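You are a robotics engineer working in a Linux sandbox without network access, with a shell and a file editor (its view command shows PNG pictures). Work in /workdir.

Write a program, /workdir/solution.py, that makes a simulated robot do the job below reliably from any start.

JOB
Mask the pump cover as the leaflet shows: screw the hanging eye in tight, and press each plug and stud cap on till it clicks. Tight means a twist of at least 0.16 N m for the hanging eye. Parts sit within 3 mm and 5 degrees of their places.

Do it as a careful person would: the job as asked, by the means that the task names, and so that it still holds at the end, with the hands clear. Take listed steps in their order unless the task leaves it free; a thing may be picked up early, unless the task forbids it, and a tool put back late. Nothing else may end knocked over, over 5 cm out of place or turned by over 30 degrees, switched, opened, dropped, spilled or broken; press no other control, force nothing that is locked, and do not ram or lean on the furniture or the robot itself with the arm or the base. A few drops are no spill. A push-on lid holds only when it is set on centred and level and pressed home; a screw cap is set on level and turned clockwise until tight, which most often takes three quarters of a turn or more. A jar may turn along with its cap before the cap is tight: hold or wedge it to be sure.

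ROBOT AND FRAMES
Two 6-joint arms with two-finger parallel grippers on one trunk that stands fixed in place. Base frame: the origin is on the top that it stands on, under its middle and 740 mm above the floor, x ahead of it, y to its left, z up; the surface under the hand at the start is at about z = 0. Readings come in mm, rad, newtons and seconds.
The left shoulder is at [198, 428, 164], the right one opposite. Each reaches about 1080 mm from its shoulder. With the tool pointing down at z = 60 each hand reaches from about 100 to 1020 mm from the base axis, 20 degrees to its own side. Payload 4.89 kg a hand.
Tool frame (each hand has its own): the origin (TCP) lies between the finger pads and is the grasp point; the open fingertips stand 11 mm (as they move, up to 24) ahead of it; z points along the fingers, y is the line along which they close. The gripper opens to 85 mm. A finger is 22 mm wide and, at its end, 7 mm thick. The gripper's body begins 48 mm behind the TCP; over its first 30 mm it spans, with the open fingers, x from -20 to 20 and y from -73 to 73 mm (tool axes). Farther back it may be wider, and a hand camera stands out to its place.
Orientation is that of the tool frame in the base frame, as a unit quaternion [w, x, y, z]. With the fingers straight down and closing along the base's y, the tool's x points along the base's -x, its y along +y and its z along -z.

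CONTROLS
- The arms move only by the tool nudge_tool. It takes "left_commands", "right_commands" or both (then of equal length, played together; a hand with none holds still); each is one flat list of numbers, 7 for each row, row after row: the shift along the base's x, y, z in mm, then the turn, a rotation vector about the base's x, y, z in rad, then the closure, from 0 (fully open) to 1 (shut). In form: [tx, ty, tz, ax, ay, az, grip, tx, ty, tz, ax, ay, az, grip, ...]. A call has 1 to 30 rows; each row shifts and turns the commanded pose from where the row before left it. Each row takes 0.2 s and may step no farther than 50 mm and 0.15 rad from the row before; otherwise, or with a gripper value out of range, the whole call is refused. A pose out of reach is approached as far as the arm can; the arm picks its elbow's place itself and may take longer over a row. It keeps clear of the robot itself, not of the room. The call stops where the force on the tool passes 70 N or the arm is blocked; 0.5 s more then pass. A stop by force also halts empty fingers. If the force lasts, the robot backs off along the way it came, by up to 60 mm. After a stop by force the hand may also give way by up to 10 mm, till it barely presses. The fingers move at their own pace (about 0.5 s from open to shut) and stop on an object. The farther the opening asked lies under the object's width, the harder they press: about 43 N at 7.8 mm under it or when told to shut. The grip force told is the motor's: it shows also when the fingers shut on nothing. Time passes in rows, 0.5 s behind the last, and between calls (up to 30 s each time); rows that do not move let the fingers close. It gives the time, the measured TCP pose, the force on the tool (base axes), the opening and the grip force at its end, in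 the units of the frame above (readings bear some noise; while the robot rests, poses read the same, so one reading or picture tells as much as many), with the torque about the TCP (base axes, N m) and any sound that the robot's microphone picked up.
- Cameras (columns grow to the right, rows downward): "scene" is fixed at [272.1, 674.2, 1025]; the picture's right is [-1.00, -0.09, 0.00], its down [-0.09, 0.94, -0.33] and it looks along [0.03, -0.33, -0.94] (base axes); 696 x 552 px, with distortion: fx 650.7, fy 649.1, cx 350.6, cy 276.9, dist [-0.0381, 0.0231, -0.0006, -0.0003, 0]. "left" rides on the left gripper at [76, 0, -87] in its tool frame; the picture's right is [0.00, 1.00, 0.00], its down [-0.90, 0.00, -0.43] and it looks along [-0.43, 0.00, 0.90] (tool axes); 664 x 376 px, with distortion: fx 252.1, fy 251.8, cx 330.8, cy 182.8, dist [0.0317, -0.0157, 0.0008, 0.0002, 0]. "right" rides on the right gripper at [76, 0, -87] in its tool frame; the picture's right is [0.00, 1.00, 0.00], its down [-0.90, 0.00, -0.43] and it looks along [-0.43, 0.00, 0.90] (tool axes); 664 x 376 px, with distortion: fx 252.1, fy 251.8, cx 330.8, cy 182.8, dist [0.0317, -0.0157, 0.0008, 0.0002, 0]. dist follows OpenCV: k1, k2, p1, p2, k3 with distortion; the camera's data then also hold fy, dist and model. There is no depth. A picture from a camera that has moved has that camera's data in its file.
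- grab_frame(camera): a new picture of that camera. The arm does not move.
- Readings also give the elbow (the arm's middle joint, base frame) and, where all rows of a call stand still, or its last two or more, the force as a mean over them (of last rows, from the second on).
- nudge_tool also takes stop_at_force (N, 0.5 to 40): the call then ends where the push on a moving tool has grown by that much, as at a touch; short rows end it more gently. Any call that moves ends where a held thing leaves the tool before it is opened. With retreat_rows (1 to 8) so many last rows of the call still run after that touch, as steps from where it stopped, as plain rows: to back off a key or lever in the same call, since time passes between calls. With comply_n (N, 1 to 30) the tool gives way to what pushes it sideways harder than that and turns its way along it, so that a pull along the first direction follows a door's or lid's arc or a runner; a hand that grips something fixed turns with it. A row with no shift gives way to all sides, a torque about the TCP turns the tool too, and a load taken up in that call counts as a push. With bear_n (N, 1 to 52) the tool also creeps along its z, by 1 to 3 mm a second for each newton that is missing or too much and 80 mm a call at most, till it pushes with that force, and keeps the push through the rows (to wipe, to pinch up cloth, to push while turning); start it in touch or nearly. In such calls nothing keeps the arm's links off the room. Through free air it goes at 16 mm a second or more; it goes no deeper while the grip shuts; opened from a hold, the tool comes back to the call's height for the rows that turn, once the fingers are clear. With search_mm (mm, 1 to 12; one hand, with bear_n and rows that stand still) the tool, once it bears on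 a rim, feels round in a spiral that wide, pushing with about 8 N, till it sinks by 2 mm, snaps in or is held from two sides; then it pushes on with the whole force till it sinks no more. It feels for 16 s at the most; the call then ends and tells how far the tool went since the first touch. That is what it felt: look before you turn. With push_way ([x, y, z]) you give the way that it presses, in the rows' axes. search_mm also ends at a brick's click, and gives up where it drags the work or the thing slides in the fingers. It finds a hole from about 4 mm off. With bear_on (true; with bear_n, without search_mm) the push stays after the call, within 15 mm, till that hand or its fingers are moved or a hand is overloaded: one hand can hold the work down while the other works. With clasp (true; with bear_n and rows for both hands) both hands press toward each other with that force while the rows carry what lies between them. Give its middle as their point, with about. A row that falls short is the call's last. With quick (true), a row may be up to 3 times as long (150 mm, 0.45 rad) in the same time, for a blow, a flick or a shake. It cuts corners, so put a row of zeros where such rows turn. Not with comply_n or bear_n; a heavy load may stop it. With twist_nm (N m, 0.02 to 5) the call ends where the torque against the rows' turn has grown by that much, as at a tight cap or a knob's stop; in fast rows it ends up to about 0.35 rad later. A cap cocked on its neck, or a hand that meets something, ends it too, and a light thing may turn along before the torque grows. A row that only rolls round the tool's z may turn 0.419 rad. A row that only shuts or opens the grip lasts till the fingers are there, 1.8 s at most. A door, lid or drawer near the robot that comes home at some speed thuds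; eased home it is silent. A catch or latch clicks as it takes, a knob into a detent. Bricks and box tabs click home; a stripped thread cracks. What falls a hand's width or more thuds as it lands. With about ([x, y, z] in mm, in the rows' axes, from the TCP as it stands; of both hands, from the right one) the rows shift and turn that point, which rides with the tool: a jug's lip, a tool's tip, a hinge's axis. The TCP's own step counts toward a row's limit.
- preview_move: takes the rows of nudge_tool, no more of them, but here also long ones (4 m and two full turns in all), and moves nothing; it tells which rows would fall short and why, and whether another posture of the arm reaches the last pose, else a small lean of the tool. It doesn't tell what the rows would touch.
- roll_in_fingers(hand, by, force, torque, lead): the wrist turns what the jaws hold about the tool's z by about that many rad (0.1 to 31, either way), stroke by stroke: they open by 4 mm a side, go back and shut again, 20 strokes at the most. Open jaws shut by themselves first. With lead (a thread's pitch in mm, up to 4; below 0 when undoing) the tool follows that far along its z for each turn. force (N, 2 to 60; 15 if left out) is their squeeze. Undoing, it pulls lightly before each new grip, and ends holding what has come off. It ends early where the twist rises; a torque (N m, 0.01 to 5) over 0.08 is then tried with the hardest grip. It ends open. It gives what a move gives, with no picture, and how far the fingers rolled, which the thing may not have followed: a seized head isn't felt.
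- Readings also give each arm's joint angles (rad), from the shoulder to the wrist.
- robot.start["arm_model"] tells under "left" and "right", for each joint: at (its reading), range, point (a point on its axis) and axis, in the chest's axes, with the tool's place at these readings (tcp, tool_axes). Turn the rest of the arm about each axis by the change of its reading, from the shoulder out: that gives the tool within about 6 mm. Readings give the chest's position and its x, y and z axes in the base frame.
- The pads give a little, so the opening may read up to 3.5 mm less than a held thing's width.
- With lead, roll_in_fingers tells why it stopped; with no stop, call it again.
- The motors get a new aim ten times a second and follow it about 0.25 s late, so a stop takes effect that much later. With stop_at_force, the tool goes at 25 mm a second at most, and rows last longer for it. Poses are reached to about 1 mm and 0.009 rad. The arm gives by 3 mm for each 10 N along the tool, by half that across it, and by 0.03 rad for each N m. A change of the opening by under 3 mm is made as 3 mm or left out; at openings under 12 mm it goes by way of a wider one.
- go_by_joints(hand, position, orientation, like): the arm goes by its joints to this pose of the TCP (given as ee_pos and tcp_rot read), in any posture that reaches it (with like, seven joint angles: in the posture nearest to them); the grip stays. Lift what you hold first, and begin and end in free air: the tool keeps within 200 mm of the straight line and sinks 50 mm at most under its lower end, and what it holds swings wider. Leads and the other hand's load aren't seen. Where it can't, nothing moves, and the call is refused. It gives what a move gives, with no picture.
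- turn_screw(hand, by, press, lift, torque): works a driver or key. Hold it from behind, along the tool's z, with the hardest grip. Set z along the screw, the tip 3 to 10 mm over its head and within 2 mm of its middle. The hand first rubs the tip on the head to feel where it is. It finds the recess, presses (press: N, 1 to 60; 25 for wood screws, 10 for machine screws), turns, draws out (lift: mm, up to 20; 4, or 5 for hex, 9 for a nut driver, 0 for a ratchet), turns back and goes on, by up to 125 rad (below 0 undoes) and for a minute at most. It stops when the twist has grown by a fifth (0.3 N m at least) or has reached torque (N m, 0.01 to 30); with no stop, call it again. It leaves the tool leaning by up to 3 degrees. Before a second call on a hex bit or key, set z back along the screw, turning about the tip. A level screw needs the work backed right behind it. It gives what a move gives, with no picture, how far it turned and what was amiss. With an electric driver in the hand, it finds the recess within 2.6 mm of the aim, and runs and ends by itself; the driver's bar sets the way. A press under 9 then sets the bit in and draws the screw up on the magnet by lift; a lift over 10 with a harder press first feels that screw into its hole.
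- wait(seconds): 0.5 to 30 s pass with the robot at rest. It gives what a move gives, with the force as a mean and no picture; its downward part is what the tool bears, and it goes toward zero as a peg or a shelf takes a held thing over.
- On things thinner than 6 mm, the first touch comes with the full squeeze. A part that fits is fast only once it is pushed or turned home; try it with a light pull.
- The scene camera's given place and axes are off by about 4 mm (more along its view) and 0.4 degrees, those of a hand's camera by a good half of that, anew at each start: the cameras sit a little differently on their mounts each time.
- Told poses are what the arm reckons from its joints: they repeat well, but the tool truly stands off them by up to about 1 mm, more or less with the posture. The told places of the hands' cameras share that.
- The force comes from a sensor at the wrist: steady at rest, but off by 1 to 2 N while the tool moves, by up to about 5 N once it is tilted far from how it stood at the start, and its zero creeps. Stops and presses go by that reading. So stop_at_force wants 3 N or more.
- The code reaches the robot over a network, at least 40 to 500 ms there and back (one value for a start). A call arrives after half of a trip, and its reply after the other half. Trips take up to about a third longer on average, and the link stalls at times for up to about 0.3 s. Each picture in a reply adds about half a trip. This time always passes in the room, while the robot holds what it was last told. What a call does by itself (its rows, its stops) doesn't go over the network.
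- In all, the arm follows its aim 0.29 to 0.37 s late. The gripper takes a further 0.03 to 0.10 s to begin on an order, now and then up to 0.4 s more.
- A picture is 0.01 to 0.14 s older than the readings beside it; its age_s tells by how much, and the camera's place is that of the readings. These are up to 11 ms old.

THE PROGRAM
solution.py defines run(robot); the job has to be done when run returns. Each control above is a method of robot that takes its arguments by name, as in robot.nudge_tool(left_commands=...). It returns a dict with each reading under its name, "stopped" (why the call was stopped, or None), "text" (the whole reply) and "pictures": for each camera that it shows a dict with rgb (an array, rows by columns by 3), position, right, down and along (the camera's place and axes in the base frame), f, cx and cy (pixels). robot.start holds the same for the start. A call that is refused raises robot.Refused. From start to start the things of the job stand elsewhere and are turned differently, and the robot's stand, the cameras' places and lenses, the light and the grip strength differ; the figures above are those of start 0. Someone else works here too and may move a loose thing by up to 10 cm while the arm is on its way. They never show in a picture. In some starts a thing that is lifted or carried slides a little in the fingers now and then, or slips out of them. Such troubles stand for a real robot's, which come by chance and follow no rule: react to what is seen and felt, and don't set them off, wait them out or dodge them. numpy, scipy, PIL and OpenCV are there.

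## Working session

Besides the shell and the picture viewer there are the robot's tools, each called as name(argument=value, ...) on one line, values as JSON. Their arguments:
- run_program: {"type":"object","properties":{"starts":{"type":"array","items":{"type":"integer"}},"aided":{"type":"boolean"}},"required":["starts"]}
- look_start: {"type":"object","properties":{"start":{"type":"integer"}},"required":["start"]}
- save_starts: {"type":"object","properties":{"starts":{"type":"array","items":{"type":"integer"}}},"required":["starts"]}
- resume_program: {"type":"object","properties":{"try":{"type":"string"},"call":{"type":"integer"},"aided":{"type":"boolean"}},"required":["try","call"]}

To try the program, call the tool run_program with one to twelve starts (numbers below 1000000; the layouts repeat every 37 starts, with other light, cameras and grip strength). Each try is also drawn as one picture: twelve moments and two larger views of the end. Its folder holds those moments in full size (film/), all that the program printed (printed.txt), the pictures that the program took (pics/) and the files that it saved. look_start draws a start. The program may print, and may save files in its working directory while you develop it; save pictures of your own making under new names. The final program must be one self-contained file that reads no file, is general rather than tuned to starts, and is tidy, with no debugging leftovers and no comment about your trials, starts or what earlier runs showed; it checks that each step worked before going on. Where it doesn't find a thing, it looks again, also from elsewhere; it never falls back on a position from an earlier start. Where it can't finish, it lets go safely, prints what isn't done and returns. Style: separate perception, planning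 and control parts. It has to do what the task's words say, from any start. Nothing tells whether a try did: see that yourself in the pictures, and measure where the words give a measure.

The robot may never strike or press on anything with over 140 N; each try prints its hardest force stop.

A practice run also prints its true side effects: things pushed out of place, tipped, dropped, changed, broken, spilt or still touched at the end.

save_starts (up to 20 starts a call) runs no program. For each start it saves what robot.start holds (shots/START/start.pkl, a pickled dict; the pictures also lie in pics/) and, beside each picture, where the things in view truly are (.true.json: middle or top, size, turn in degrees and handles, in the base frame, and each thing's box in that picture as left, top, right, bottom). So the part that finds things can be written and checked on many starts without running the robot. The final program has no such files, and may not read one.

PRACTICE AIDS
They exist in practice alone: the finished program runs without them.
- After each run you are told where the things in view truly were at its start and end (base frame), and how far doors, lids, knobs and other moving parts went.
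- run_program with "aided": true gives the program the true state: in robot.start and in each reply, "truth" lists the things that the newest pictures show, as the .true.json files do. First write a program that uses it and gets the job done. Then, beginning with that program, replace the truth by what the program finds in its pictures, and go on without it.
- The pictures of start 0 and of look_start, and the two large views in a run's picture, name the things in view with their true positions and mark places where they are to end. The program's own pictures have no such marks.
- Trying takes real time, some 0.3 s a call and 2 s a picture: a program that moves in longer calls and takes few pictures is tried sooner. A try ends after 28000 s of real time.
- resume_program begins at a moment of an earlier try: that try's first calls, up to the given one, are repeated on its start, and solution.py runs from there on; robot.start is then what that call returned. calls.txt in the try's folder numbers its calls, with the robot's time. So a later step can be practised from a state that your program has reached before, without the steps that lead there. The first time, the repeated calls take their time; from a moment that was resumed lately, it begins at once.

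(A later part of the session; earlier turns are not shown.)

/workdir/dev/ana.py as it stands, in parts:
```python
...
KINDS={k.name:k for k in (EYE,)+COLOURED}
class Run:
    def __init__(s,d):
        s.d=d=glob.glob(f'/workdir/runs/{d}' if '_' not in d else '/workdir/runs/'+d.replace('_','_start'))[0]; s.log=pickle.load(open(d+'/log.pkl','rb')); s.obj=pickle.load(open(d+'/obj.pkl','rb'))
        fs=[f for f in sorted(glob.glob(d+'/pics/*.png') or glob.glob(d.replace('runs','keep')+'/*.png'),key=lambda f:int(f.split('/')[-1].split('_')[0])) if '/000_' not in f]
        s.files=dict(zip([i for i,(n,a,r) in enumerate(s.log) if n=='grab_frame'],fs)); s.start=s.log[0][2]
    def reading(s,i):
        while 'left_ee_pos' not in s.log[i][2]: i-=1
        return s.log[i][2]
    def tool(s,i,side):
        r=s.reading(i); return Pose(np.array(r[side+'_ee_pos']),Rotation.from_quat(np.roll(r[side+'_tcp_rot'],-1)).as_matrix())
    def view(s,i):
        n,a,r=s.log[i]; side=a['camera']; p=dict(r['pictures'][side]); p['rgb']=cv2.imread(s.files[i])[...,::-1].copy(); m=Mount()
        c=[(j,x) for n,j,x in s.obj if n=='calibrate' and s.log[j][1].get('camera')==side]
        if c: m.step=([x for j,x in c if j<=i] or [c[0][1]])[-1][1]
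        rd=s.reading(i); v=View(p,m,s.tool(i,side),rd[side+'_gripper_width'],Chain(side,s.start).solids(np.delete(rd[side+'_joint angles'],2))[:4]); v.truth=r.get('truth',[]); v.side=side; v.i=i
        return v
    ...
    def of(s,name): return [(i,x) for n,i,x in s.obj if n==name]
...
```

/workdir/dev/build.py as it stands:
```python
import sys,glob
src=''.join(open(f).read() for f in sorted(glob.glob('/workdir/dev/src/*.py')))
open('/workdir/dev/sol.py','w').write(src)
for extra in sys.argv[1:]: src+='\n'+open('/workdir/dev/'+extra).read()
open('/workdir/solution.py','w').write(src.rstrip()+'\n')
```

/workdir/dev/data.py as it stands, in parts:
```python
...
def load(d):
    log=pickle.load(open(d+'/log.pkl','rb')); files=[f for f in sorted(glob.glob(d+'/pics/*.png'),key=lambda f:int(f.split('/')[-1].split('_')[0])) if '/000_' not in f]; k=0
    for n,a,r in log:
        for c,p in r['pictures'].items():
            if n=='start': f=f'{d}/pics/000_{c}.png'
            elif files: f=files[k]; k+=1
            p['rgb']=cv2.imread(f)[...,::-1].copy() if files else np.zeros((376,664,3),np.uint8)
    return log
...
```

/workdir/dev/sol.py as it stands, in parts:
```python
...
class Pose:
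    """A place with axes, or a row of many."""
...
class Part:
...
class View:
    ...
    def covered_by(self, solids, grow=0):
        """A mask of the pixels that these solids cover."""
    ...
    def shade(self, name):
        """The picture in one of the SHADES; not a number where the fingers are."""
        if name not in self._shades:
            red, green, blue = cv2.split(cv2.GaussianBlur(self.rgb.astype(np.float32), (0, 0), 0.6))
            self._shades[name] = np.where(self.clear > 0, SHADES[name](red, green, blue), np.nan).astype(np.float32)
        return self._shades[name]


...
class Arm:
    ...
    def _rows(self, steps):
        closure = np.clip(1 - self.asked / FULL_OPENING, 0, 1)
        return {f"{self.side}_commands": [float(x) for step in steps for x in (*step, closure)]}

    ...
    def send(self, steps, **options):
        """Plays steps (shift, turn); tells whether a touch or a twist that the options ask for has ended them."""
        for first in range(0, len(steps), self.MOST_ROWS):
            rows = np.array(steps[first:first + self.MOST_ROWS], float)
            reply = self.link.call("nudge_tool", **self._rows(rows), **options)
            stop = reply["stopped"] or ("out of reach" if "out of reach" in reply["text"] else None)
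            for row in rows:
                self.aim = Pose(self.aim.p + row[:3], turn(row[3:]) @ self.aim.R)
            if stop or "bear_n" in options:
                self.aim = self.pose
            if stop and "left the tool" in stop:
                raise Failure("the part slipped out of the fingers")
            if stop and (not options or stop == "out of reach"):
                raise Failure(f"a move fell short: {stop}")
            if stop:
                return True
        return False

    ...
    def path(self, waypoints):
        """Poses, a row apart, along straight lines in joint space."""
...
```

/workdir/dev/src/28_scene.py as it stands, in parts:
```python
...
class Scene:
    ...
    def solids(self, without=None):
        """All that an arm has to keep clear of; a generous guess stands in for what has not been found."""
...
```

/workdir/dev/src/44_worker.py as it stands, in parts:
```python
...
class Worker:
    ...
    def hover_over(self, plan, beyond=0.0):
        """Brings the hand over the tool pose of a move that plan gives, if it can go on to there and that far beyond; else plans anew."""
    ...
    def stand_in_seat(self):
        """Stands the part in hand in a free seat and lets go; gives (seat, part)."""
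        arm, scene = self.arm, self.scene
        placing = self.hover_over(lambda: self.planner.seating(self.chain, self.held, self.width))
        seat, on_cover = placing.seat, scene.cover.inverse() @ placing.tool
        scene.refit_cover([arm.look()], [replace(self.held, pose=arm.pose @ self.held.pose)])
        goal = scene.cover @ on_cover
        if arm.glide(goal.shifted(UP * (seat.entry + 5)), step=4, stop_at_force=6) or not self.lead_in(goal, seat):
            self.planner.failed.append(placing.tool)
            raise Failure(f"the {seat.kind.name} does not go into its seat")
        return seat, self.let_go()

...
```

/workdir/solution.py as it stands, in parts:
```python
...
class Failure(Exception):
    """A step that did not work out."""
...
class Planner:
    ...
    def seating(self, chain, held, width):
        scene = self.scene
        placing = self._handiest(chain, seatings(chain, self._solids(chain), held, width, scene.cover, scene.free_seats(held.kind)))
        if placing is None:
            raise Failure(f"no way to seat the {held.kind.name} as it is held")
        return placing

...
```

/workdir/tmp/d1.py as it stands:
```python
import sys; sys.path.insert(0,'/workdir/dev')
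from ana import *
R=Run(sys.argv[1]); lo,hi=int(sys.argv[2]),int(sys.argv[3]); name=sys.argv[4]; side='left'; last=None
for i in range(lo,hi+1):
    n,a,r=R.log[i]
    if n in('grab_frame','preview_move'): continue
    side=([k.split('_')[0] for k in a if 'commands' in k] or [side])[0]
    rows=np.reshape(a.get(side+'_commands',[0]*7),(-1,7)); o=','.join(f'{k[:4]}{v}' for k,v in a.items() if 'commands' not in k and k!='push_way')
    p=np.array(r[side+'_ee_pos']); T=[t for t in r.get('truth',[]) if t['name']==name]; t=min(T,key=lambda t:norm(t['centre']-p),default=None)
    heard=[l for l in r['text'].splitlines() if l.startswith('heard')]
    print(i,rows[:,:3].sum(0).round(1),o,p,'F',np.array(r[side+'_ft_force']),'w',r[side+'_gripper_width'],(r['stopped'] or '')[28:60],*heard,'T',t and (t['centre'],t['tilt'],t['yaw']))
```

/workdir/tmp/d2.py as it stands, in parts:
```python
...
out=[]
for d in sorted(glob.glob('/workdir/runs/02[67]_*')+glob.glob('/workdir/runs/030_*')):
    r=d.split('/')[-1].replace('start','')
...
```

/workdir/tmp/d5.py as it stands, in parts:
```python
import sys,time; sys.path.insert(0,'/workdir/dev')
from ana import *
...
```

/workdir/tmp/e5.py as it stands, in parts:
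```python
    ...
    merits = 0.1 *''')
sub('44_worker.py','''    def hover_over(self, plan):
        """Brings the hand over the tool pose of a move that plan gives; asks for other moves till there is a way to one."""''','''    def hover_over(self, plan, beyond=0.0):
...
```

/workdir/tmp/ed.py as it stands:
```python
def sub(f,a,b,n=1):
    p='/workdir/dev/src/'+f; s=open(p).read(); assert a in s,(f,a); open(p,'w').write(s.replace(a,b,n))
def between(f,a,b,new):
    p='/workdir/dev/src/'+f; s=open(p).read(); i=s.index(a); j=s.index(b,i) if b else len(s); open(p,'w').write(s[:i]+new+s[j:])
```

```bash
cd /workdir && cp solution.py tmp/solution_031.py; rm -rf keep/030_start{13,19,29,30,33,35,49}; for s in 42 59 69 38; do mkdir -p keep/031_start$s; cp runs/031_start$s/pics/*.png keep/031_start$s/; done; grep "standing_part" runs/031_start59/trace.txt | tail -8 | cut -c1-120; for f in runs/031_*/trace.txt; do echo "$(echo $f | cut -d/ -f2) $(awk '/ screw | stroke /{exit} /seating|lead_in|!!/{printf "%s | ", substr($0,1,55)}' $f | cut -c1-330)"; done; grep -n '!!' runs/031_start{42,69,38,41,48}/trace.txt
```

```text
[605] standing_part <steel [ 323.3 -162.    52.7] az138 el88 s0.48 l1.00> d[ 0.2 -0.3 -5.3] 
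[605] standing_part <red [ 272.3 -200.6   52.6] az68 el90 s0.81 l1.00> d[ 0.1 -0.3 -1.4] 
[605] standing_part <blue [ 241.  -139.5   41.5] az124 el89 s0.78 l1.00> d[ 0.3 -0.6 -1.4] 
[605] standing_part <blue [ 323.  -247.8   41.8] az116 el89 s0.80 l1.00> d[ 0.2 -0.5 -1.1] 
[605] standing_part <green [ 374.4 -231.3   29.8] az171 el88 s0.80 l1.00> d[ 0.1 -0.5 -1.2] 
[605] standing_part <green [270.7 -94.3  29.5] az-153 el90 s0.77 l1.00> d[ 0.4 -0.6 -1.4] 
[605] standing_part <green [ 292.8 -292.8   30. ] az59 el88 s0.72 l1.00> d[-0.3 -0.4 -1. ] 
[605] standing_part <green [ 189.3 -155.5   29.4] az-71 el89 s0.71 l1.00> d[ 0.2 -0.1 -1.6] 
031_start34 [75] seating [ 305.  -148.6   64.2] m4.8 lean-55 seat0  | [80] lead_in True off[ 0.5 -0.8 -0.5] F[ 1.6 -1.5 -0.1] | 
031_start37 [52] seating [325.2 250.3  62.3] m5.1 lean-61 seat0  | [57] lead_in True off[-0.5  0.1 -1.5] F[ 1.8 -0.9 -1.9] | 
031_start38 [52] seating [286.7 136.3  63.8] m5.4 lean-57 seat0  | [57] lead_in True off[ 0.2  0.  -0.6] F[ 2.1 -0.7 -0.7] | 
031_start39 [75] seating [322.6 136.4  64.3] m5.4 lean-55 seat0  | [80] lead_in True off[ 0.5 -0.1  0.3] F[-0.6  1.8  1.9] | 
031_start41 [52] seating [ 316.1 -245.    68.8] m5.4 lean-56 seat0  | [61] lead_in True off[ 0.2 -0.8  0.9] F[0.6 0.7 0.5]  | 
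031_start42 [75] seating [349.7 153.1  68.7] m5.4 lean-43 seat0  | [77] !! hover_over the part slipped out of the fingers | [115] seating [354.5 153.1  68.9] m5.4 lean-43 seat0  | [132] lead_in True off[-0.1  1.6  0.8] F[ 0.9  0.5 -0.5 | 
031_start46 [52] seating [299.4 308.9  60.9] m5.4 lean68 seat0  | [57] lead_in True off[-0.2 -0.3 -0.2] F[0.7 2.2 0.6]  | 
031_start48 [52] seating [247.  285.1  64.2] m5.4 lean-55 seat0  | [57] lead_in True off[ 0.2  0.2 -0.1] F[ 0.9 -1.   2.3] | 
031_start54 [76] seating [ 348.5 -181.2   64.3] m5.4 lean-55 seat0  | [83] lead_in True off[-1.2  0.5 -0.4] F[0.2 0.1 0.4]  | 
031_start59 [52] seating [ 319.2 -177.1   73.4] m5.4 lean-45 seat0  | [115] lead_in False off[2.4 2.  4.7] F[0.4 1.  1.7]  | [115] !! stand_in_seat the hanging eye does not go into | [141] seating [ 330.8 -145.    72.2] m5.4 lean46 seat0  | [146] lead_in True off[-0.1 -0.2 -0.2] F[ 0.1 -0.9 -0.5 | 
031_start60 [52] seating [352.4 224.3  63.1] m5.4 lean61 seat0  | [59] lead_in True off[-0.2  0.8 -0.1] F[ 1.2 -2.2 -0.1] | 
031_start69 [75] seating [314.2 156.9  64.2] m5.3 lean-55 seat0  | [80] lead_in True off[-0.1 -0.1 -0.5] F[-1.4  3.8 -0.1] | 
runs/031_start42/trace.txt:18:[77] !! hover_over the part slipped out of the fingers
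runs/031_start42/trace.txt:85:[377] !! hover_over the part slipped out of the fingers
runs/031_start42/trace.txt:108:[458] !! hover_over the part slipped out of the fingers
runs/031_start42/trace.txt:136:[537] !! hover_over the part slipped out of the fingers
runs/031_start42/trace.txt:178:[676] !! fit_next the stud cap does not stand in its seat
runs/031_start69/trace.txt:100:[400] !! pick the stud cap has moved
runs/031_start38/trace.txt:129:[483] !! pick the stud cap has moved
runs/031_start41/trace.txt:100:[401] !! pick the fingers missed the stud cap
runs/031_start48/trace.txt:148:[616] !! hover_over the part slipped out of the fingers
```

```bash
cd /workdir && sed -n 4,12p runs/031_start59/trace.txt | cut -c1-170; python3 tmp/d1.py 031_59 48 62 'hanging eye';  sed -n 166,184p runs/031_start42/trace.txt | cut -c1-170; python3 tmp/d1.py 031_42 656 670 'stud cap'; sed -n 97,105p runs/031_start69/trace.txt | cut -c1-150;  sed -n 127,134p runs/031_start38/trace.txt | cut -c1-150; grep -B3 'slipped' runs/031_start42/trace.txt | grep taking | cut -c1-150
```

```text
[36] review <steel [158.4  99.9  17.7] az60 el-29 s0.34 l0.38> <red [ -17.7 -114.4   16.4] az0 el90 s0.84 l0.56> <blue [65.7 71.2  7.4] az-143 el8 s0.86 l0.62> <blue [ 16
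[36] taking right <steel [158.4  99.9  17.7] az60 el-29 s0.34 l0.38> relay tilt-27 slant144 w36/48 m8.5 
[45] review  
[45] inspect <steel [163.9 104.8  15.2] az35 el18 s0.44 l0.54> 
[45] taking right <steel [163.9 104.8  15.2] az35 el18 s0.44 l0.54> direct tilt37 slant45 w36/48 m11.7 
[52] pick w36.0 
[52] seating [ 319.2 -177.1   73.4] m5.4 lean-45 seat0 
[55] fit_cover d[-0.5 -0.2 -0. ] 0.09 s0.59 n307 
[115] lead_in False off[2.4 2.  4.7] F[0.4 1.  1.7] 
49 [ -0.1  -0.  -44.9] stop6 [172.6 108.3  34.4] F [ 1.  -0.6  1.5] w 48.0  T ([158.0, 101.0, 13.0], 75, 102.0)
50 [0. 0. 0.]  [172.5 108.2  34.4] F [ 1.  -0.8  1.6] w 36.0  T ([158.0, 101.0, 13.0], 75, 102.0)
52 [ 0.  0. 45.]  [172.4 107.9  79.4] F [ 0.6 -0.5  0.3] w 36.0  T ([158.0, 101.0, 58.0], 75, 102.0)
54 [ 146.9 -285.2   38.8]  [ 319.2 -177.1  118.3] F [-0.4  1.  -0.2] w 36.0  T ([323.0, -162.0, 96.0], 5, 99.0)
56 [ -0.  -0. -34.] stop6 [ 319.9 -176.9   84.2] F [-0.2  0.9  0.2] w 36.0  T ([324.0, -162.0, 62.0], 5, 99.0)
57 [  0.   0. -11.] stop4 [ 319.6 -176.7   78.8] F [0.2 0.7 1.6] w 36.0 d): the force on the tool change T ([324.0, -162.0, 57.0], 5, 99.0)
58 [-1.   0.1  3. ]  [ 318.3 -177.2   82. ] F [ 0.   0.8 -0.3] w 36.0  T ([323.0, -162.0, 60.0], 5, 99.0)
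59 [ 0.1  0.2 -8.5] stop4 [ 318.4 -177.    78.8] F [0.1 1.  0.8] w 36.0 ): the force on the tool changed T ([323.0, -162.0, 57.0], 5, 99.0)
60 [ 0.8 -1.   3. ]  [ 318.9 -177.4   82. ] F [-0.1  0.7  0.7] w 36.0  T ([323.0, -163.0, 60.0], 5, 99.0)
61 [ 0.1 -0.2 -8.5] stop4 [ 319.1 -177.3   78.7] F [0.2 1.  2. ] w 36.0 ): the force on the tool changed T ([323.0, -163.0, 57.0], 5, 99.0)
62 [0.7 1.1 3. ]  [ 319.4 -176.5   81.3] F [-0.5  0.7  0.2] w 36.0  T ([324.0, -162.0, 59.0], 5, 99.0)
[639] laying [260.   20.7  27.2] m15.5 lean12 (8s)
[646] lay None (8s)
[646] taking left <green [265.4  17.3   7.5] az150 el-0 s0.67 l1.00> direct tilt45 slant45 w14/26 m15.8 
[655] review  
[655] inspect <green [262.9  12.8   7. ] az149 el0 s0.85 l0.62> 
[655] taking left <green [262.9  12.8   7. ] az149 el0 s0.85 l0.62> direct tilt45 slant45 w14/26 m15.7 
[662] pick w10.5 
[662] seating [333.6 323.1  52.3] m5.4 lean-45 seat4 
[665] fit_cover d[-1.4  1.6 -0. ] 0.14 s0.50 n218 
[667] lead_in True off[-0.6 -0.1 -0.6] F[0.1 0.7 0.3] 
[676] fit_cover d[ 0.9 -1.1 -0. ] 0.29 s0.66 n355 
[676] standing_part None 
[676] !! fit_next the stud cap does not stand in its seat
[689] review  
[698] review  
[698] inspect <green [294.6 341.3   7. ] az-130 el0 s0.81 l0.62> 
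[698] taking left <green [343.2 145.   19. ] az95 el0 s0.66 l0.63> relay tilt12 slant102 w14/26 m9.1 
[707] review  
[707] inspect <green [342.8 145.5  19. ] az95 el0 s0.74 l0.63> 
657 [-19.5  80.7 -19.4]  [252.6  18.8  71.3] F [ 1.8  0.1 -2.2] w 25.5  T ([263.0, 12.0, 7.0], 90, -121.0)
659 [ -0.1   0.1 -45. ] stop6 [252.4  18.7  26.5] F [ 1.5  0.1 -2. ] w 25.5  T ([263.0, 12.0, 7.0], 90, -121.0)
660 [0. 0. 0.]  [252.4  18.7  26.5] F [ 1.3  0.1 -2.2] w 10.5  T ([263.0, 12.0, 7.0], 89, -120.0)
662 [ 0.  0. 45.]  [252.8  18.8  71.1] F [ 1.5 -0.2 -2.3] w 10.5  T ([263.0, 12.0, 52.0], 89, -120.0)
664 [ 81.2 304.1  26.2]  [334.  322.7  97.9] F [0.7 0.7 0.1] w 8.5  T ([340.0, 354.0, 106.0], 92, -12.0)
666 [ -1.2   1.7 -31.1] stop6 [332.2 324.4  66.6] F [0.3 0.8 0.5] w 8.5  T ([338.0, 356.0, 75.0], 93, -12.0)
667 [  0.   0. -14.] stop4 [331.9 324.5  51.7] F [0.1 0.7 0.3] w 8.5  T ([338.0, 356.0, 60.0], 93, -11.0)
668 [0. 0. 0.]  [331.9 324.5  51.9] F [0.2 0.9 1.2] w 23.1  T ([316.0, 324.0, 23.0], 114, -27.0)
670 [ 0.  0. 45.]  [331.9 324.6  96.6] F [ 0.2  0.5 -0.2] w 23.1  T ([295.0, 339.0, 7.0], 90, 140.0)
[397] review  
[397] inspect <green [ 98.5 -25.2   7. ] az144 el0 s0.88 l0.62> 
[397] taking left <green [ 98.5 -25.2   7. ] az144 el0 s0.88 l0.62> relay tilt12 slant102 w14/26 m10.1 
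[400] !! pick the stud cap has moved
[404] taking left <green [ 98.5 -25.2   7. ] az144 el0 s0.88 l0.62> relay tilt45 slant135 w14/26 m9.8 
[413] review  
[413] inspect <green [ 98.4 -25.    7. ] az144 el0 s0.86 l0.62> 
[413] taking left <green [ 98.4 -25.    7. ] az144 el0 s0.86 l0.62> relay tilt45 slant135 w14/26 m9.8 
[420] pick w10.8 
[480] inspect <green [125.7 177.8   7. ] az20 el0 s0.76 l0.63> 
[480] taking left <green [125.7 177.8   7. ] az20 el0 s0.76 l0.63> relay tilt-12 slant90 w28/40 m9.1 (4s)
[483] !! pick the stud cap has moved
[487] taking left <green [125.7 177.8   7. ] az20 el0 s0.76 l0.63> relay tilt12 slant90 w28/40 m9.1 (4s)
[496] review  
[505] review  
[505] inspect <green [131.1 240.5   7. ] az89 el0 s0.83 l0.62> 
[505] taking left <green [131.1 240.5   7. ] az89 el0 s0.83 l0.62> relay tilt45 slant135 w14/26 m9.8 
[68] taking left <steel [601.  495.8   6.6] az92 el-10 s0.50 l0.56> direct tilt57 slant43 w36/48 m15.1 
[368] taking left <blue [325.2 467.6   7.4] az137 el8 s0.70 l0.63> relay tilt12 slant94 w19/31 m10.4 
[449] taking left <green [110.6 137.5  14.4] az-50 el43 s0.74 l0.62> direct tilt0 slant47 w14/26 m16.3 (3s)
```

```bash
cd /workdir && export OMP_NUM_THREADS=1 && cat > tmp/d6.py <<'EOF'
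import sys; sys.path.insert(0,'/workdir/dev')
from ana import *
res={}
for d in sorted(glob.glob('/workdir/runs/02[67]_*')+glob.glob('/workdir/runs/03[01]_*')):
    r=d.split('/')[-1].replace('start','')
    try: R=Run(r)
    except Exception: continue
    picks=R.of('pick')
    for i,(goal,ok) in R.of('lead_in'):
        j,(name,pp,tool)=[x for x in picks if x[0]<i][-1]
        k=max(m for m in range(j,i) if R.log[m][0]=='grab_frame'); side=R.log[k][1]['camera']
        c=max(m for m in range(j) if R.log[m][0]=='nudge_tool' and len(R.log[m][1].get(side+'_commands',[]))==7)
        w=lambda m:R.reading(m)[side+'_gripper_width']
        res.setdefault(name,[]).append(w(k)-w(c))
        if abs(w(k)-w(c))>0.8: print(r,name,w(c),w(k),ok)
for k,v in res.items(): print(k,len(v),np.quantile(v,[0,.05,.5,.95,1]).round(1))
EOF
python3 tmp/d6.py
```

```text
026_13 small plug 17.9 18.7 True
031_42 stud cap 10.5 8.5 True
hanging eye 48 [-0.5 -0.3  0.   0.   0. ]
large plug 44 [-0.4  0.   0.   0.   0. ]
small plug 86 [-0.7  0.   0.   0.   0.8]
stud cap 169 [-2.  0.  0.  0.  0.]
```

```bash
cd /workdir && export OMP_NUM_THREADS=1 && sed -i "s#runs/030_\*#runs/03[01]_*#" tmp/d2.py && python3 tmp/d2.py | tail -8 && cat > tmp/d7.py <<'EOF'
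import sys; sys.path.insert(0,'/workdir/dev')
from ana import *
np.set_printoptions(precision=2,suppress=True)
out=pickle.load(open('tmp/hover.pkl','rb')); Rs={}; res={}
for o in out:
    if not o['pic'] or o['kind']=='hanging eye': continue
    R=Rs.setdefault(o['run'],None) or Run(o['run']); Rs={o['run']:R}
    v=R.view(o['k']); kind=KINDS[o['kind']]; B=v.tool@Pose(*o['held'])
    m=(cv2.erode(v.covered_by(Part(kind,B).solids()),np.ones((7,7)))*v.clear)>0
    other=(v.shade(kind.colour)[m]<0.3)&(v.rgb[m].max(1)>30)
    res.setdefault(o['kind'],[]).append(other.mean())
    if other.mean()>0.06: print(o['run'],o['k'],o['kind'],m.sum(),f'{other.mean():.2f}',o['tilt'],o['err'])
for k,v in res.items(): print(k,len(v),np.quantile(v,[.5,.9,.97]))
EOF
python3 tmp/d7.py
```

```text
large plug 44 felt 0 tilts [31 12  0  1] err sd [0.5 0.5 0.7]
small plug 86 felt 4 tilts [ 2 55 24  4  0  1] err sd [0.7 0.5 0.7]
stud cap 169 felt 121 tilts [95 71  1  0  0  0  0  0  0  0  0  0  2] err sd [0.6 0.5 0.5]
026_11 181 large plug tilt 3 [ 0.4 -0.3 -2.7] felt 0 [-0.1  0.5  0. ] lean0
027_12 55 hanging eye tilt 2 [-0.3 -0.6 -2.5] felt 1 [-1.3  0.9 -0. ] lean1
030_23 425 small plug tilt 5 [-2.4  0.2 -4. ] felt 0 [-0.6  0.   0.4] lean-37
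030_32 399 stud cap tilt 21 [ 2.6 -0.1  5.2] felt 1 [3.3 0.1 7.4] lean66
031_42 665 stud cap tilt 92 [ 22.    0.5 -50.6] felt 0 [-0.2 -0.5  0.2] lean-45
030_13 242 small plug 1016 0.14 3 [-0.42 -0.78 -0.24]
030_13 347 stud cap 461 0.11 0 [ 0.41 -0.63  0.15]
030_13 389 stud cap 635 0.08 0 [-0.3   0.07 -0.24]
030_13 449 stud cap 819 0.06 0 [-0.69 -0.12  0.1 ]
030_19 301 small plug 1304 0.09 2 [ 0.71 -1.12  0.53]
030_23 425 small plug 1274 0.14 5 [-2.37  0.15 -4.05]
030_23 530 stud cap 431 0.11 0 [-0.92  0.12  0.25]
030_23 572 stud cap 418 0.09 0 [0.66 0.3  0.33]
030_30 236 small plug 915 0.07 1 [ 0.48 -0.02  0.26]
030_30 449 stud cap 831 0.53 1 [-1.23 -0.32 -0.64]
030_30 514 stud cap 860 0.79 1 [ 0.33 -0.38 -0.03]
030_32 294 small plug 1042 0.19 1 [-0.35 -0.14  1.15]
030_32 357 small plug 1385 0.72 2 [ 0.78 -0.54  0.16]
030_32 399 stud cap 708 0.42 21 [ 2.64 -0.12  5.21]
030_32 541 stud cap 460 0.09 1 [ 0.93 -0.15 -0.31]
030_32 683 stud cap 428 0.10 1 [-0.28  0.2  -0.63]
030_33 280 small plug 1302 0.59 1 [0.64 0.12 0.18]
030_33 322 stud cap 379 0.07 0 [-0.29  0.54 -0.32]
030_33 436 stud cap 689 0.21 0 [-0.48 -0.04 -0.02]
030_33 501 stud cap 371 0.08 1 [-0.53 -0.29  0.31]
030_35 349 stud cap 417 0.07 1 [ 0.03 -0.28  0.04]
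030_51 352 small plug 992 0.14 1 [ 0.01 -0.18  0.96]
031_37 362 small plug 1363 0.19 2 [ 0.2  -0.68  0.62]
031_37 402 stud cap 460 0.09 0 [ 0.33 -0.61  0.35]
031_39 346 stud cap 372 0.07 0 [0.62 0.47 0.14]
031_39 387 stud cap 371 0.09 0 [ 0.09 -0.32 -1.02]
031_39 452 stud cap 369 0.14 1 [ 0.85 -0.21 -0.13]
031_41 283 small plug 977 0.15 2 [-1.29  0.85  0.61]
031_42 497 stud cap 364 0.12 0 [ 0.42 -0.37 -0.02]
031_42 665 stud cap 492 0.38 92 [ 21.98   0.46 -50.63]
031_42 804 stud cap 705 0.06 1 [ 1.21 -0.28  0.42]
031_46 240 small plug 1392 0.07 1 [-0.51 -0.18  0.12]
031_48 273 small plug 1354 0.18 1 [-0.06 -0.09 -0.23]
031_54 447 stud cap 459 0.15 0 [ 1.13  0.42 -0.14]
031_59 504 stud cap 463 0.10 0 [-0.27  1.4  -0.18]
031_60 304 small plug 1265 0.25 1 [-0.83 -0.16  0.46]
031_69 265 small plug 1002 0.14 1 [-0.08 -0.53 -0.36]
031_69 327 small plug 1318 0.12 1 [0.54 0.19 0.33]
large plug 23 [0. 0. 0.]
small plug 46 [0.02 0.18 0.47]
stud cap 94 [0.02 0.1  0.38]
```

```bash
cd /workdir && cat > tmp/e1.py <<'EOF'
from ed import *
sub('44_worker.py','''        arm, scene = self.arm, self.scene
        placing = self.hover_over(lambda: self.planner.seating(self.chain, self.held, self.width))
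''','''        arm, scene, gripped = self.arm, self.scene, self.arm.opening
        placing = self.hover_over(lambda: self.planner.seating(self.chain, self.held, self.width))
        if abs(arm.opening - gripped) > 1.3:
            raise Failure("the part has slid in the fingers")
''')
EOF
(cd tmp && python3 e1.py); python3 dev/build.py; cat > tmp/lint.py <<'EOF'
import ast,re,collections
s=open('/workdir/solution.py').read(); t=ast.parse(s); c=collections.Counter(re.findall(r'[A-Za-z_]\w*',s))
loads=collections.Counter()
for n in ast.walk(t):
    if isinstance(n,ast.Name) and isinstance(n.ctx,ast.Load): loads[n.id]+=1
    if isinstance(n,ast.Attribute) and isinstance(n.ctx,ast.Load): loads[n.attr]+=1
for n in ast.walk(t):
    if isinstance(n,(ast.FunctionDef,ast.ClassDef)) and not loads[n.name] and not n.name.startswith('__'): print('unused def',n.name)
    if isinstance(n,ast.alias) and not loads[(n.asname or n.name)]: print('unused import',n.name)
    if isinstance(n,ast.Attribute) and isinstance(n.ctx,ast.Store) and not loads[n.attr]: print('unused attr',n.attr)
    if isinstance(n,ast.Name) and isinstance(n.ctx,ast.Store) and not loads[n.id] and n.id!='_': print('unused name',n.id,n.lineno)
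    if isinstance(n,ast.FunctionDef):
        L={m.id for m in ast.walk(n) if isinstance(m,ast.Name) and isinstance(m.ctx,ast.Load)}
        for a in [a.arg for a in n.args.args]+[m.id for m in ast.walk(n) if isinstance(m,ast.Name) and isinstance(m.ctx,ast.Store)]:
            if a not in L and a not in('self','_'): print('unused local',n.name,a)
print('lines',s.count('\n'),'long',sum(len(l)>140 for l in s.splitlines()),'>120',sum(len(l)>120 for l in s.splitlines()))
EOF
python3 tmp/lint.py; python3 dev/build.py x_record.py
```

```text
unused local find_parts image
unused local find_parts image
unused import map_coordinates
unused import least_squares
lines 2196 long 4 >120 67
```

run_program(starts=[40,43,44,45,47,52,53,55,58,61,62,68], aided=true)

```text
start 40: the program ran to its end; ended at 1242 s after 764 calls; force stops 0; side effects: none; picture: runs/032_start40/film.png
truly, at the start (base frame, mm): pump cover middle [277.0, 255.0, 25.0], turned 43.0 degrees; large plug middle [590.0, 423.0, 17.0], turned -156.0 degrees; small plug middle [511.0, 332.0, 7.0], turned -116.0 degrees; small plug middle [498.0, 471.0, 7.0], turned -2.0 degrees; stud cap middle [322.0, 147.0, 7.0], turned 118.0 degrees; stud cap middle [126.0, 313.0, 7.0], turned 14.0 degrees; stud cap middle [213.0, 354.0, 7.0], turned -2.0 degrees; stud cap middle [67.0, 243.0, 19.0], turned -110.0 degrees; hanging eye middle [296.0, 577.0, 8.0], turned 151.0 degrees; leaflet middle [523.0, 88.0, 133.0], turned -151.0 degrees; plug block middle [360.0, 519.0, 11.0], turned -116.0 degrees
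truly, at the end (base frame, mm): pump cover middle [277.0, 256.0, 25.0], turned 42.0 degrees; large plug middle [285.0, 247.0, 53.0], turned -144.0 degrees; small plug middle [227.0, 210.0, 42.0], turned -72.0 degrees; small plug middle [327.0, 302.0, 42.0], turned 54.0 degrees; stud cap middle [248.0, 160.0, 30.0], turned -139.0 degrees; stud cap middle [179.0, 236.0, 30.0], turned -129.0 degrees; stud cap middle [375.0, 276.0, 30.0], turned 122.0 degrees; stud cap middle [306.0, 352.0, 30.0], turned 88.0 degrees; hanging eye middle [242.0, 294.0, 45.0], turned -134.0 degrees; plug block middle [360.0, 519.0, 11.0], turned -116.0 degrees; leaflet middle [523.0, 88.0, 133.0], turned -151.0 degrees; peg board middle [45.0, 190.0, 11.0], turned -164.0 degrees
wall 1418 cpu 204 calls 765 failures ['back_off the part slipped out of the fingers']

start 43: the program ran to its end; ended at 847 s after 542 calls; force stops 0; side effects: none; picture: runs/032_start43/film.png
truly, at the start (base frame, mm): pump cover middle [266.0, -274.0, 25.0], turned -45.0 degrees; large plug middle [216.0, -396.0, 17.0], turned -173.0 degrees; small plug middle [223.0, -85.0, 7.0], turned 161.0 degrees; small plug middle [130.0, 11.0, 7.0], turned 118.0 degrees; stud cap middle [453.0, -311.0, 7.0], turned 108.0 degrees; stud cap middle [468.0, -362.0, 19.0], turned -17.0 degrees; stud cap middle [426.0, -256.0, 7.0], turned -31.0 degrees; stud cap middle [364.0, -525.0, 7.0], turned 50.0 degrees; hanging eye middle [312.0, -131.0, 8.0], turned 122.0 degrees; leaflet middle [464.0, -30.0, 133.0], turned -42.0 degrees; peg board middle [482.0, -441.0, 11.0], turned -38.0 degrees; plug block middle [120.0, -134.0, 11.0], turned -45.0 degrees
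truly, at the end (base frame, mm): pump cover middle [265.0, -273.0, 25.0], turned -44.0 degrees; large plug middle [257.0, -282.0, 53.0], turned -173.0 degrees; small plug middle [314.0, -321.0, 42.0], turned -95.0 degrees; small plug middle [217.0, -226.0, 42.0], turned 62.0 degrees; stud cap middle [291.0, -370.0, 30.0], turned -57.0 degrees; stud cap middle [239.0, -177.0, 30.0], turned 78.0 degrees; stud cap middle [362.0, -297.0, 30.0], turned 14.0 degrees; stud cap middle [168.0, -250.0, 30.0], turned 89.0 degrees; hanging eye middle [302.0, -236.0, 45.0], turned -115.0 degrees; plug block middle [120.0, -134.0, 11.0], turned -45.0 degrees; leaflet middle [464.0, -30.0, 133.0], turned -42.0 degrees; peg board middle [482.0, -441.0, 11.0], turned -38.0 degrees
wall 947 cpu 97 calls 543 failures ['back_off the part slipped out of the fingers']

start 44: the program ran to its end; ended at 927 s after 591 calls; force stops 0; side effects: none; picture: runs/032_start44/film.png
truly, at the start (base frame, mm): pump cover middle [247.0, 248.0, 25.0], turned -135.0 degrees; large plug middle [325.0, 161.0, 17.0], turned 75.0 degrees; small plug middle [333.0, 427.0, 7.0], turned 21.0 degrees; stud cap middle [108.0, -25.0, 7.0], turned -144.0 degrees; stud cap middle [201.0, 366.0, 7.0], turned -2.0 degrees; stud cap middle [280.0, 108.0, 7.0], turned 118.0 degrees; hanging eye middle [576.0, 361.0, 8.0], turned -133.0 degrees; leaflet middle [432.0, -6.0, 133.0], turned -120.0 degrees; plug block middle [449.0, 378.0, 11.0], turned -135.0 degrees
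truly, at the end (base frame, mm): pump cover middle [250.0, 247.0, 25.0], turned -136.0 degrees; large plug middle [242.0, 256.0, 53.0], turned 125.0 degrees; small plug middle [299.0, 294.0, 42.0], turned 38.0 degrees; small plug middle [201.0, 201.0, 42.0], turned -174.0 degrees; stud cap middle [152.0, 225.0, 30.0], turned -153.0 degrees; stud cap middle [347.0, 270.0, 30.0], turned 73.0 degrees; stud cap middle [223.0, 151.0, 30.0], turned -155.0 degrees; stud cap middle [277.0, 344.0, 30.0], turned 52.0 degrees; hanging eye middle [286.0, 210.0, 45.0], turned 119.0 degrees; plug block middle [449.0, 378.0, 11.0], turned -135.0 degrees; leaflet middle [432.0, -6.0, 133.0], turned -120.0 degrees; peg board middle [88.0, 103.0, 11.0], turned -135.0 degrees
wall 1102 cpu 111 calls 592 failures ['stand_in_seat the stud cap does not go into its seat']

start 45: the program ran to its end; ended at 1179 s after 626 calls; force stops 0; side effects: none; picture: runs/032_start45/film.png
truly, at the start (base frame, mm): pump cover middle [283.0, -212.0, 25.0], turned -45.0 degrees; large plug middle [13.0, -133.0, 17.0], turned 139.0 degrees; small plug middle [85.0, -227.0, 7.0], turned -16.0 degrees; small plug middle [175.0, -349.0, 7.0], turned -81.0 degrees; stud cap middle [227.0, -296.0, 7.0], turned -44.0 degrees; stud cap middle [558.0, -356.0, 7.0], turned 9.0 degrees; stud cap middle [484.0, -395.0, 19.0], turned 147.0 degrees; stud cap middle [381.0, -491.0, 7.0], turned 162.0 degrees; hanging eye middle [346.0, -100.0, 8.0], turned 33.0 degrees; leaflet middle [488.0, -10.0, 133.0], turned -37.0 degrees; peg board middle [432.0, -397.0, 11.0], turned -56.0 degrees
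truly, at the end (base frame, mm): pump cover middle [282.0, -212.0, 25.0], turned -45.0 degrees; large plug middle [273.0, -220.0, 53.0], turned 164.0 degrees; small plug middle [330.0, -260.0, 42.0], turned -106.0 degrees; small plug middle [234.0, -164.0, 42.0], turned -92.0 degrees; stud cap middle [257.0, -115.0, 30.0], turned 163.0 degrees; stud cap middle [306.0, -309.0, 30.0], turned -79.0 degrees; stud cap middle [378.0, -237.0, 30.0], turned -67.0 degrees; stud cap middle [185.0, -187.0, 30.0], turned 67.0 degrees; hanging eye middle [318.0, -175.0, 45.0], turned -78.0 degrees; peg board middle [432.0, -397.0, 11.0], turned -56.0 degrees; leaflet middle [488.0, -10.0, 133.0], turned -37.0 degrees; plug block middle [120.0, -64.0, 11.0], turned -45.0 degrees
wall 1291 cpu 140 calls 627 failures ['back_off the part slipped out of the fingers', 'stand_in_seat the large plug does not go into its seat']

start 47: the program ran to its end; ended at 1234 s after 627 calls; force stops 0; side effects: none; picture: runs/032_start47/film.png
truly, at the start (base frame, mm): pump cover middle [283.0, -212.0, 25.0], turned -45.0 degrees; large plug middle [148.0, 93.0, 17.0], turned 83.0 degrees; small plug middle [30.0, -257.0, 7.0], turned 93.0 degrees; small plug middle [404.0, -161.0, 7.0], turned 17.0 degrees; stud cap middle [258.0, -348.0, 7.0], turned 128.0 degrees; stud cap middle [205.0, -287.0, 7.0], turned 171.0 degrees; stud cap middle [334.0, -407.0, 7.0], turned -31.0 degrees; stud cap middle [548.0, -367.0, 7.0], turned 165.0 degrees; hanging eye middle [111.0, -213.0, 8.0], turned 13.0 degrees; leaflet middle [456.0, 17.0, 133.0], turned -56.0 degrees; peg board middle [428.0, -371.0, 11.0], turned -45.0 degrees; plug block middle [120.0, -64.0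, 11.0], turned -45.0 degrees
truly, at the end (base frame, mm): pump cover middle [283.0, -212.0, 25.0], turned -45.0 degrees; large plug middle [274.0, -221.0, 53.0], turned 6.0 degrees; small plug middle [331.0, -260.0, 42.0], turned -99.0 degrees; small plug middle [235.0, -164.0, 42.0], turned 64.0 degrees; stud cap middle [258.0, -116.0, 30.0], turned 31.0 degrees; stud cap middle [307.0, -309.0, 30.0], turned -78.0 degrees; stud cap middle [186.0, -188.0, 30.0], turned 117.0 degrees; stud cap middle [379.0, -237.0, 30.0], turned -69.0 degrees; hanging eye middle [319.0, -176.0, 45.0], turned -110.0 degrees; plug block middle [120.0, -64.0, 11.0], turned -45.0 degrees; leaflet middle [456.0, 17.0, 133.0], turned -56.0 degrees; peg board middle [428.0, -371.0, 11.0], turned -45.0 degrees
wall 1291 cpu 135 calls 628 failures []

start 52: the program ran to its end; ended at 1106 s after 663 calls; force stops 0; side effects: none; picture: runs/032_start52/film.png
truly, at the start (base frame, mm): pump cover middle [283.0, 283.0, 25.0], turned -135.0 degrees; large plug middle [249.0, 523.0, 17.0], turned -80.0 degrees; small plug middle [445.0, 530.0, 7.0], turned -88.0 degrees; small plug middle [523.0, 550.0, 7.0], turned 13.0 degrees; stud cap middle [243.0, 382.0, 7.0], turned -121.0 degrees; stud cap middle [337.0, 171.0, 7.0], turned -73.0 degrees; stud cap middle [161.0, 328.0, 7.0], turned 177.0 degrees; hanging eye middle [553.0, 386.0, 8.0], turned -43.0 degrees; leaflet middle [494.0, 60.0, 133.0], turned -144.0 degrees
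truly, at the end (base frame, mm): pump cover middle [281.0, 283.0, 25.0], turned -134.0 degrees; large plug middle [273.0, 291.0, 53.0], turned -79.0 degrees; small plug middle [234.0, 234.0, 42.0], turned -111.0 degrees; small plug middle [329.0, 331.0, 42.0], turned 55.0 degrees; stud cap middle [185.0, 257.0, 30.0], turned -156.0 degrees; stud cap middle [305.0, 380.0, 30.0], turned 148.0 degrees; stud cap middle [378.0, 308.0, 30.0], turned -27.0 degrees; stud cap middle [257.0, 186.0, 30.0], turned -56.0 degrees; hanging eye middle [318.0, 246.0, 45.0], turned -79.0 degrees; peg board middle [84.0, 154.0, 11.0], turned -161.0 degrees; leaflet middle [494.0, 60.0, 133.0], turned -144.0 degrees; plug block middle [463.0, 406.0, 11.0], turned -131.0 degrees
wall 1269 cpu 150 calls 664 failures []

start 53: the program ran to its end; ended at 906 s after 513 calls; force stops 0; side effects: none; picture: runs/032_start53/film.png
truly, at the start (base frame, mm): pump cover middle [285.0, 254.0, 25.0], turned -139.0 degrees; large plug middle [510.0, 576.0, 17.0], turned 74.0 degrees; small plug middle [417.0, 604.0, 7.0], turned 172.0 degrees; small plug middle [497.0, 364.0, 7.0], turned -11.0 degrees; stud cap middle [452.0, 332.0, 7.0], turned -109.0 degrees; stud cap middle [122.0, 85.0, 19.0], turned 136.0 degrees; stud cap middle [62.0, 258.0, 7.0], turned -120.0 degrees; stud cap middle [76.0, 153.0, 19.0], turned -172.0 degrees; hanging eye middle [549.0, 451.0, 8.0], turned -30.0 degrees; leaflet middle [542.0, 202.0, 133.0], turned -141.0 degrees; plug block middle [431.0, 445.0, 11.0], turned -135.0 degrees; peg board middle [83.0, 121.0, 11.0], turned -139.0 degrees
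truly, at the end (base frame, mm): pump cover middle [285.0, 253.0, 25.0], turned -139.0 degrees; large plug middle [278.0, 262.0, 53.0], turned 71.0 degrees; small plug middle [234.0, 209.0, 42.0], turned -144.0 degrees; small plug middle [337.0, 298.0, 42.0], turned 66.0 degrees; stud cap middle [254.0, 158.0, 30.0], turned -97.0 degrees; stud cap middle [187.0, 235.0, 30.0], turned -97.0 degrees; stud cap middle [384.0, 271.0, 30.0], turned 74.0 degrees; stud cap middle [317.0, 348.0, 30.0], turned 98.0 degrees; hanging eye middle [320.0, 214.0, 45.0], turned 141.0 degrees; leaflet middle [542.0, 202.0, 133.0], turned -141.0 degrees; plug block middle [431.0, 445.0, 11.0], turned -135.0 degrees; peg board middle [83.0, 121.0, 11.0], turned -139.0 degrees
wall 1010 cpu 83 calls 514 failures []

start 55: the program ran to its end; ended at 902 s after 590 calls; force stops 0; side effects: none; picture: runs/032_start55/film.png
truly, at the start (base frame, mm): pump cover middle [283.0, 283.0, 25.0], turned -135.0 degrees; large plug middle [476.0, 333.0, 17.0], turned 95.0 degrees; small plug middle [627.0, 447.0, 7.0], turned -16.0 degrees; small plug middle [255.0, 470.0, 7.0], turned -12.0 degrees; stud cap middle [74.0, 152.0, 19.0], turned -44.0 degrees; stud cap middle [170.0, 9.0, 7.0], turned 45.0 degrees; stud cap middle [136.0, 83.0, 12.0], turned -88.0 degrees; stud cap middle [227.0, 373.0, 7.0], turned 15.0 degrees; hanging eye middle [358.0, 201.0, 8.0], turned 118.0 degrees; leaflet middle [445.0, 65.0, 133.0], turned -133.0 degrees; peg board middle [86.0, 136.0, 11.0], turned -137.0 degrees
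truly, at the end (base frame, mm): pump cover middle [282.0, 283.0, 25.0], turned -135.0 degrees; large plug middle [274.0, 291.0, 53.0], turned 52.0 degrees; small plug middle [330.0, 331.0, 42.0], turned 63.0 degrees; small plug middle [234.0, 234.0, 42.0], turned -50.0 degrees; stud cap middle [257.0, 186.0, 30.0], turned -67.0 degrees; stud cap middle [307.0, 379.0, 30.0], turned 16.0 degrees; stud cap middle [185.0, 258.0, 30.0], turned -3.0 degrees; stud cap middle [379.0, 307.0, 30.0], turned -104.0 degrees; hanging eye middle [319.0, 246.0, 45.0], turned -53.0 degrees; leaflet middle [445.0, 65.0, 133.0], turned -133.0 degrees; peg board middle [86.0, 136.0, 11.0], turned -137.0 degrees; plug block middle [431.0, 445.0, 11.0], turned -135.0 degrees
wall 1054 cpu 105 calls 591 failures ['hover_over the part slipped out of the fingers']

start 58: the program ran to its end; ended at 868 s after 533 calls; force stops 0; side effects: none; picture: runs/032_start58/film.png
truly, at the start (base frame, mm): pump cover middle [316.0, 203.0, 25.0], turned 149.0 degrees; large plug middle [277.0, 403.0, 17.0], turned 15.0 degrees; small plug middle [502.0, 199.0, 7.0], turned 74.0 degrees; small plug middle [540.0, 448.0, 7.0], turned 17.0 degrees; stud cap middle [119.0, 204.0, 7.0], turned 159.0 degrees; stud cap middle [219.0, 28.0, 7.0], turned -171.0 degrees; stud cap middle [105.0, -56.0, 7.0], turned -104.0 degrees; stud cap middle [195.0, 299.0, 7.0], turned -43.0 degrees; hanging eye middle [488.0, 289.0, 8.0], turned 84.0 degrees; leaflet middle [497.0, -11.0, 133.0], turned -138.0 degrees; plug block middle [431.0, 375.0, 11.0], turned -135.0 degrees
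truly, at the end (base frame, mm): pump cover middle [315.0, 204.0, 25.0], turned 149.0 degrees; large plug middle [321.0, 214.0, 53.0], turned -31.0 degrees; small plug middle [257.0, 239.0, 42.0], turned -156.0 degrees; small plug middle [373.0, 169.0, 42.0], turned 7.0 degrees; stud cap middle [362.0, 116.0, 30.0], turned 117.0 degrees; stud cap middle [268.0, 292.0, 30.0], turned 62.0 degrees; stud cap middle [415.0, 203.0, 30.0], turned 89.0 degrees; stud cap middle [215.0, 205.0, 30.0], turned -91.0 degrees; hanging eye middle [288.0, 159.0, 45.0], turned -24.0 degrees; leaflet middle [497.0, -11.0, 133.0], turned -138.0 degrees; peg board middle [135.0, 116.0, 11.0], turned -137.0 degrees; plug block middle [431.0, 375.0, 11.0], turned -135.0 degrees
wall 958 cpu 90 calls 534 failures []

start 61: the program ran to its end; ended at 1093 s after 625 calls; force stops 0; side effects: none; picture: runs/032_start61/film.png
truly, at the start (base frame, mm): pump cover middle [281.0, 325.0, 25.0], turned -52.0 degrees; large plug middle [183.0, 500.0, 17.0], turned -165.0 degrees; small plug middle [612.0, 322.0, 7.0], turned -116.0 degrees; small plug middle [274.0, 117.0, 7.0], turned 61.0 degrees; stud cap middle [53.0, 169.0, 7.0], turned 5.0 degrees; stud cap middle [186.0, 28.0, 7.0], turned -173.0 degrees; stud cap middle [83.0, 233.0, 7.0], turned 20.0 degrees; stud cap middle [385.0, 209.0, 7.0], turned -65.0 degrees; hanging eye middle [579.0, 493.0, 8.0], turned -7.0 degrees; leaflet middle [486.0, 32.0, 133.0], turned -132.0 degrees; plug block middle [487.0, 455.0, 11.0], turned -134.0 degrees; peg board middle [133.0, 124.0, 11.0], turned -118.0 degrees
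truly, at the end (base frame, mm): pump cover middle [281.0, 325.0, 25.0], turned -52.0 degrees; large plug middle [272.0, 318.0, 53.0], turned 173.0 degrees; small plug middle [323.0, 272.0, 42.0], turned -90.0 degrees; small plug middle [239.0, 379.0, 42.0], turned -90.0 degrees; stud cap middle [188.0, 361.0, 30.0], turned 107.0 degrees; stud cap middle [268.0, 424.0, 30.0], turned -38.0 degrees; stud cap middle [374.0, 289.0, 30.0], turned -49.0 degrees; stud cap middle [294.0, 226.0, 30.0], turned -98.0 degrees; hanging eye middle [322.0, 357.0, 45.0], turned 9.0 degrees; peg board middle [133.0, 124.0, 11.0], turned -118.0 degrees; leaflet middle [486.0, 32.0, 133.0], turned -132.0 degrees; plug block middle [487.0, 455.0, 11.0], turned -134.0 degrees
wall 1150 cpu 99 calls 626 failures []

start 62: the program ran to its end; ended at 906 s after 578 calls; force stops 0; side effects: none; picture: runs/032_start62/film.png
truly, at the start (base frame, mm): pump cover middle [343.0, 174.0, 25.0], turned 48.0 degrees; large plug middle [242.0, 452.0, 17.0], turned -106.0 degrees; small plug middle [390.0, 369.0, 7.0], turned 2.0 degrees; small plug middle [285.0, 302.0, 7.0], turned 113.0 degrees; stud cap middle [207.0, 8.0, 7.0], turned -80.0 degrees; stud cap middle [255.0, 54.0, 7.0], turned 28.0 degrees; stud cap middle [245.0, 347.0, 7.0], turned -131.0 degrees; hanging eye middle [574.0, 424.0, 8.0], turned 81.0 degrees; leaflet middle [467.0, 11.0, 133.0], turned -137.0 degrees; plug block middle [514.0, 340.0, 11.0], turned -143.0 degrees; peg board middle [124.0, 67.0, 11.0], turned -135.0 degrees
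truly, at the end (base frame, mm): pump cover middle [343.0, 175.0, 25.0], turned 48.0 degrees; large plug middle [352.0, 166.0, 53.0], turned -164.0 degrees; small plug middle [389.0, 225.0, 42.0], turned 17.0 degrees; small plug middle [297.0, 124.0, 42.0], turned 20.0 degrees; stud cap middle [439.0, 204.0, 30.0], turned 79.0 degrees; stud cap middle [363.0, 272.0, 30.0], turned 102.0 degrees; stud cap middle [247.0, 145.0, 30.0], turned -166.0 degrees; stud cap middle [323.0, 77.0, 30.0], turned -61.0 degrees; hanging eye middle [305.0, 210.0, 45.0], turned -4.0 degrees; plug block middle [514.0, 340.0, 11.0], turned -143.0 degrees; leaflet middle [467.0, 11.0, 133.0], turned -137.0 degrees; peg board middle [124.0, 67.0, 11.0], turned -135.0 degrees
wall 996 cpu 89 calls 579 failures ['hover_over the part slipped out of the fingers', 'pick the fingers missed the stud cap']

start 68: the program ran to its end; ended at 1280 s after 799 calls; force stops 0; side effects: none; picture: runs/032_start68/film.png
truly, at the start (base frame, mm): pump cover middle [315.0, 276.0, 25.0], turned -124.0 degrees; large plug middle [614.0, 327.0, 17.0], turned 161.0 degrees; small plug middle [533.0, 495.0, 7.0], turned 138.0 degrees; small plug middle [291.0, 457.0, 7.0], turned -169.0 degrees; stud cap middle [199.0, 357.0, 7.0], turned -59.0 degrees; stud cap middle [251.0, 124.0, 7.0], turned -9.0 degrees; stud cap middle [178.0, 46.0, 7.0], turned 167.0 degrees; hanging eye middle [481.0, 353.0, 8.0], turned -36.0 degrees; leaflet middle [430.0, 27.0, 133.0], turned -127.0 degrees; plug block middle [431.0, 445.0, 11.0], turned -135.0 degrees
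truly, at the end (base frame, mm): pump cover middle [314.0, 277.0, 25.0], turned -124.0 degrees; large plug middle [304.0, 284.0, 53.0], turned 128.0 degrees; small plug middle [352.0, 333.0, 42.0], turned 78.0 degrees; small plug middle [276.0, 221.0, 42.0], turned -127.0 degrees; stud cap middle [320.0, 377.0, 30.0], turned 86.0 degrees; stud cap middle [223.0, 234.0, 30.0], turned -99.0 degrees; stud cap middle [16.0, 288.0, 7.0], turned 127.0 degrees; stud cap middle [405.0, 319.0, 30.0], turned 37.0 degrees; hanging eye middle [357.0, 248.0, 45.0], turned -37.0 degrees; peg board middle [49.0, 216.0, 11.0], turned -130.0 degrees
Giving up: no way to take the stud cap.
Not done: 1 x stud cap.
wall 1575 cpu 436 calls 800 failures ['hover_over no free way for the arm', 'taking no way to take the stud cap', 'taking no way to take the stud cap', 'hover_over no free way for the arm', 'taking no way to take the stud cap', 'taking no way to take the stud cap', 'hover_over no free way for the arm', 'taking no way to take the stud cap', 'taking no way to take the stud cap', 'hover_over no free way for the arm', 'taking no way to take the stud cap']
```

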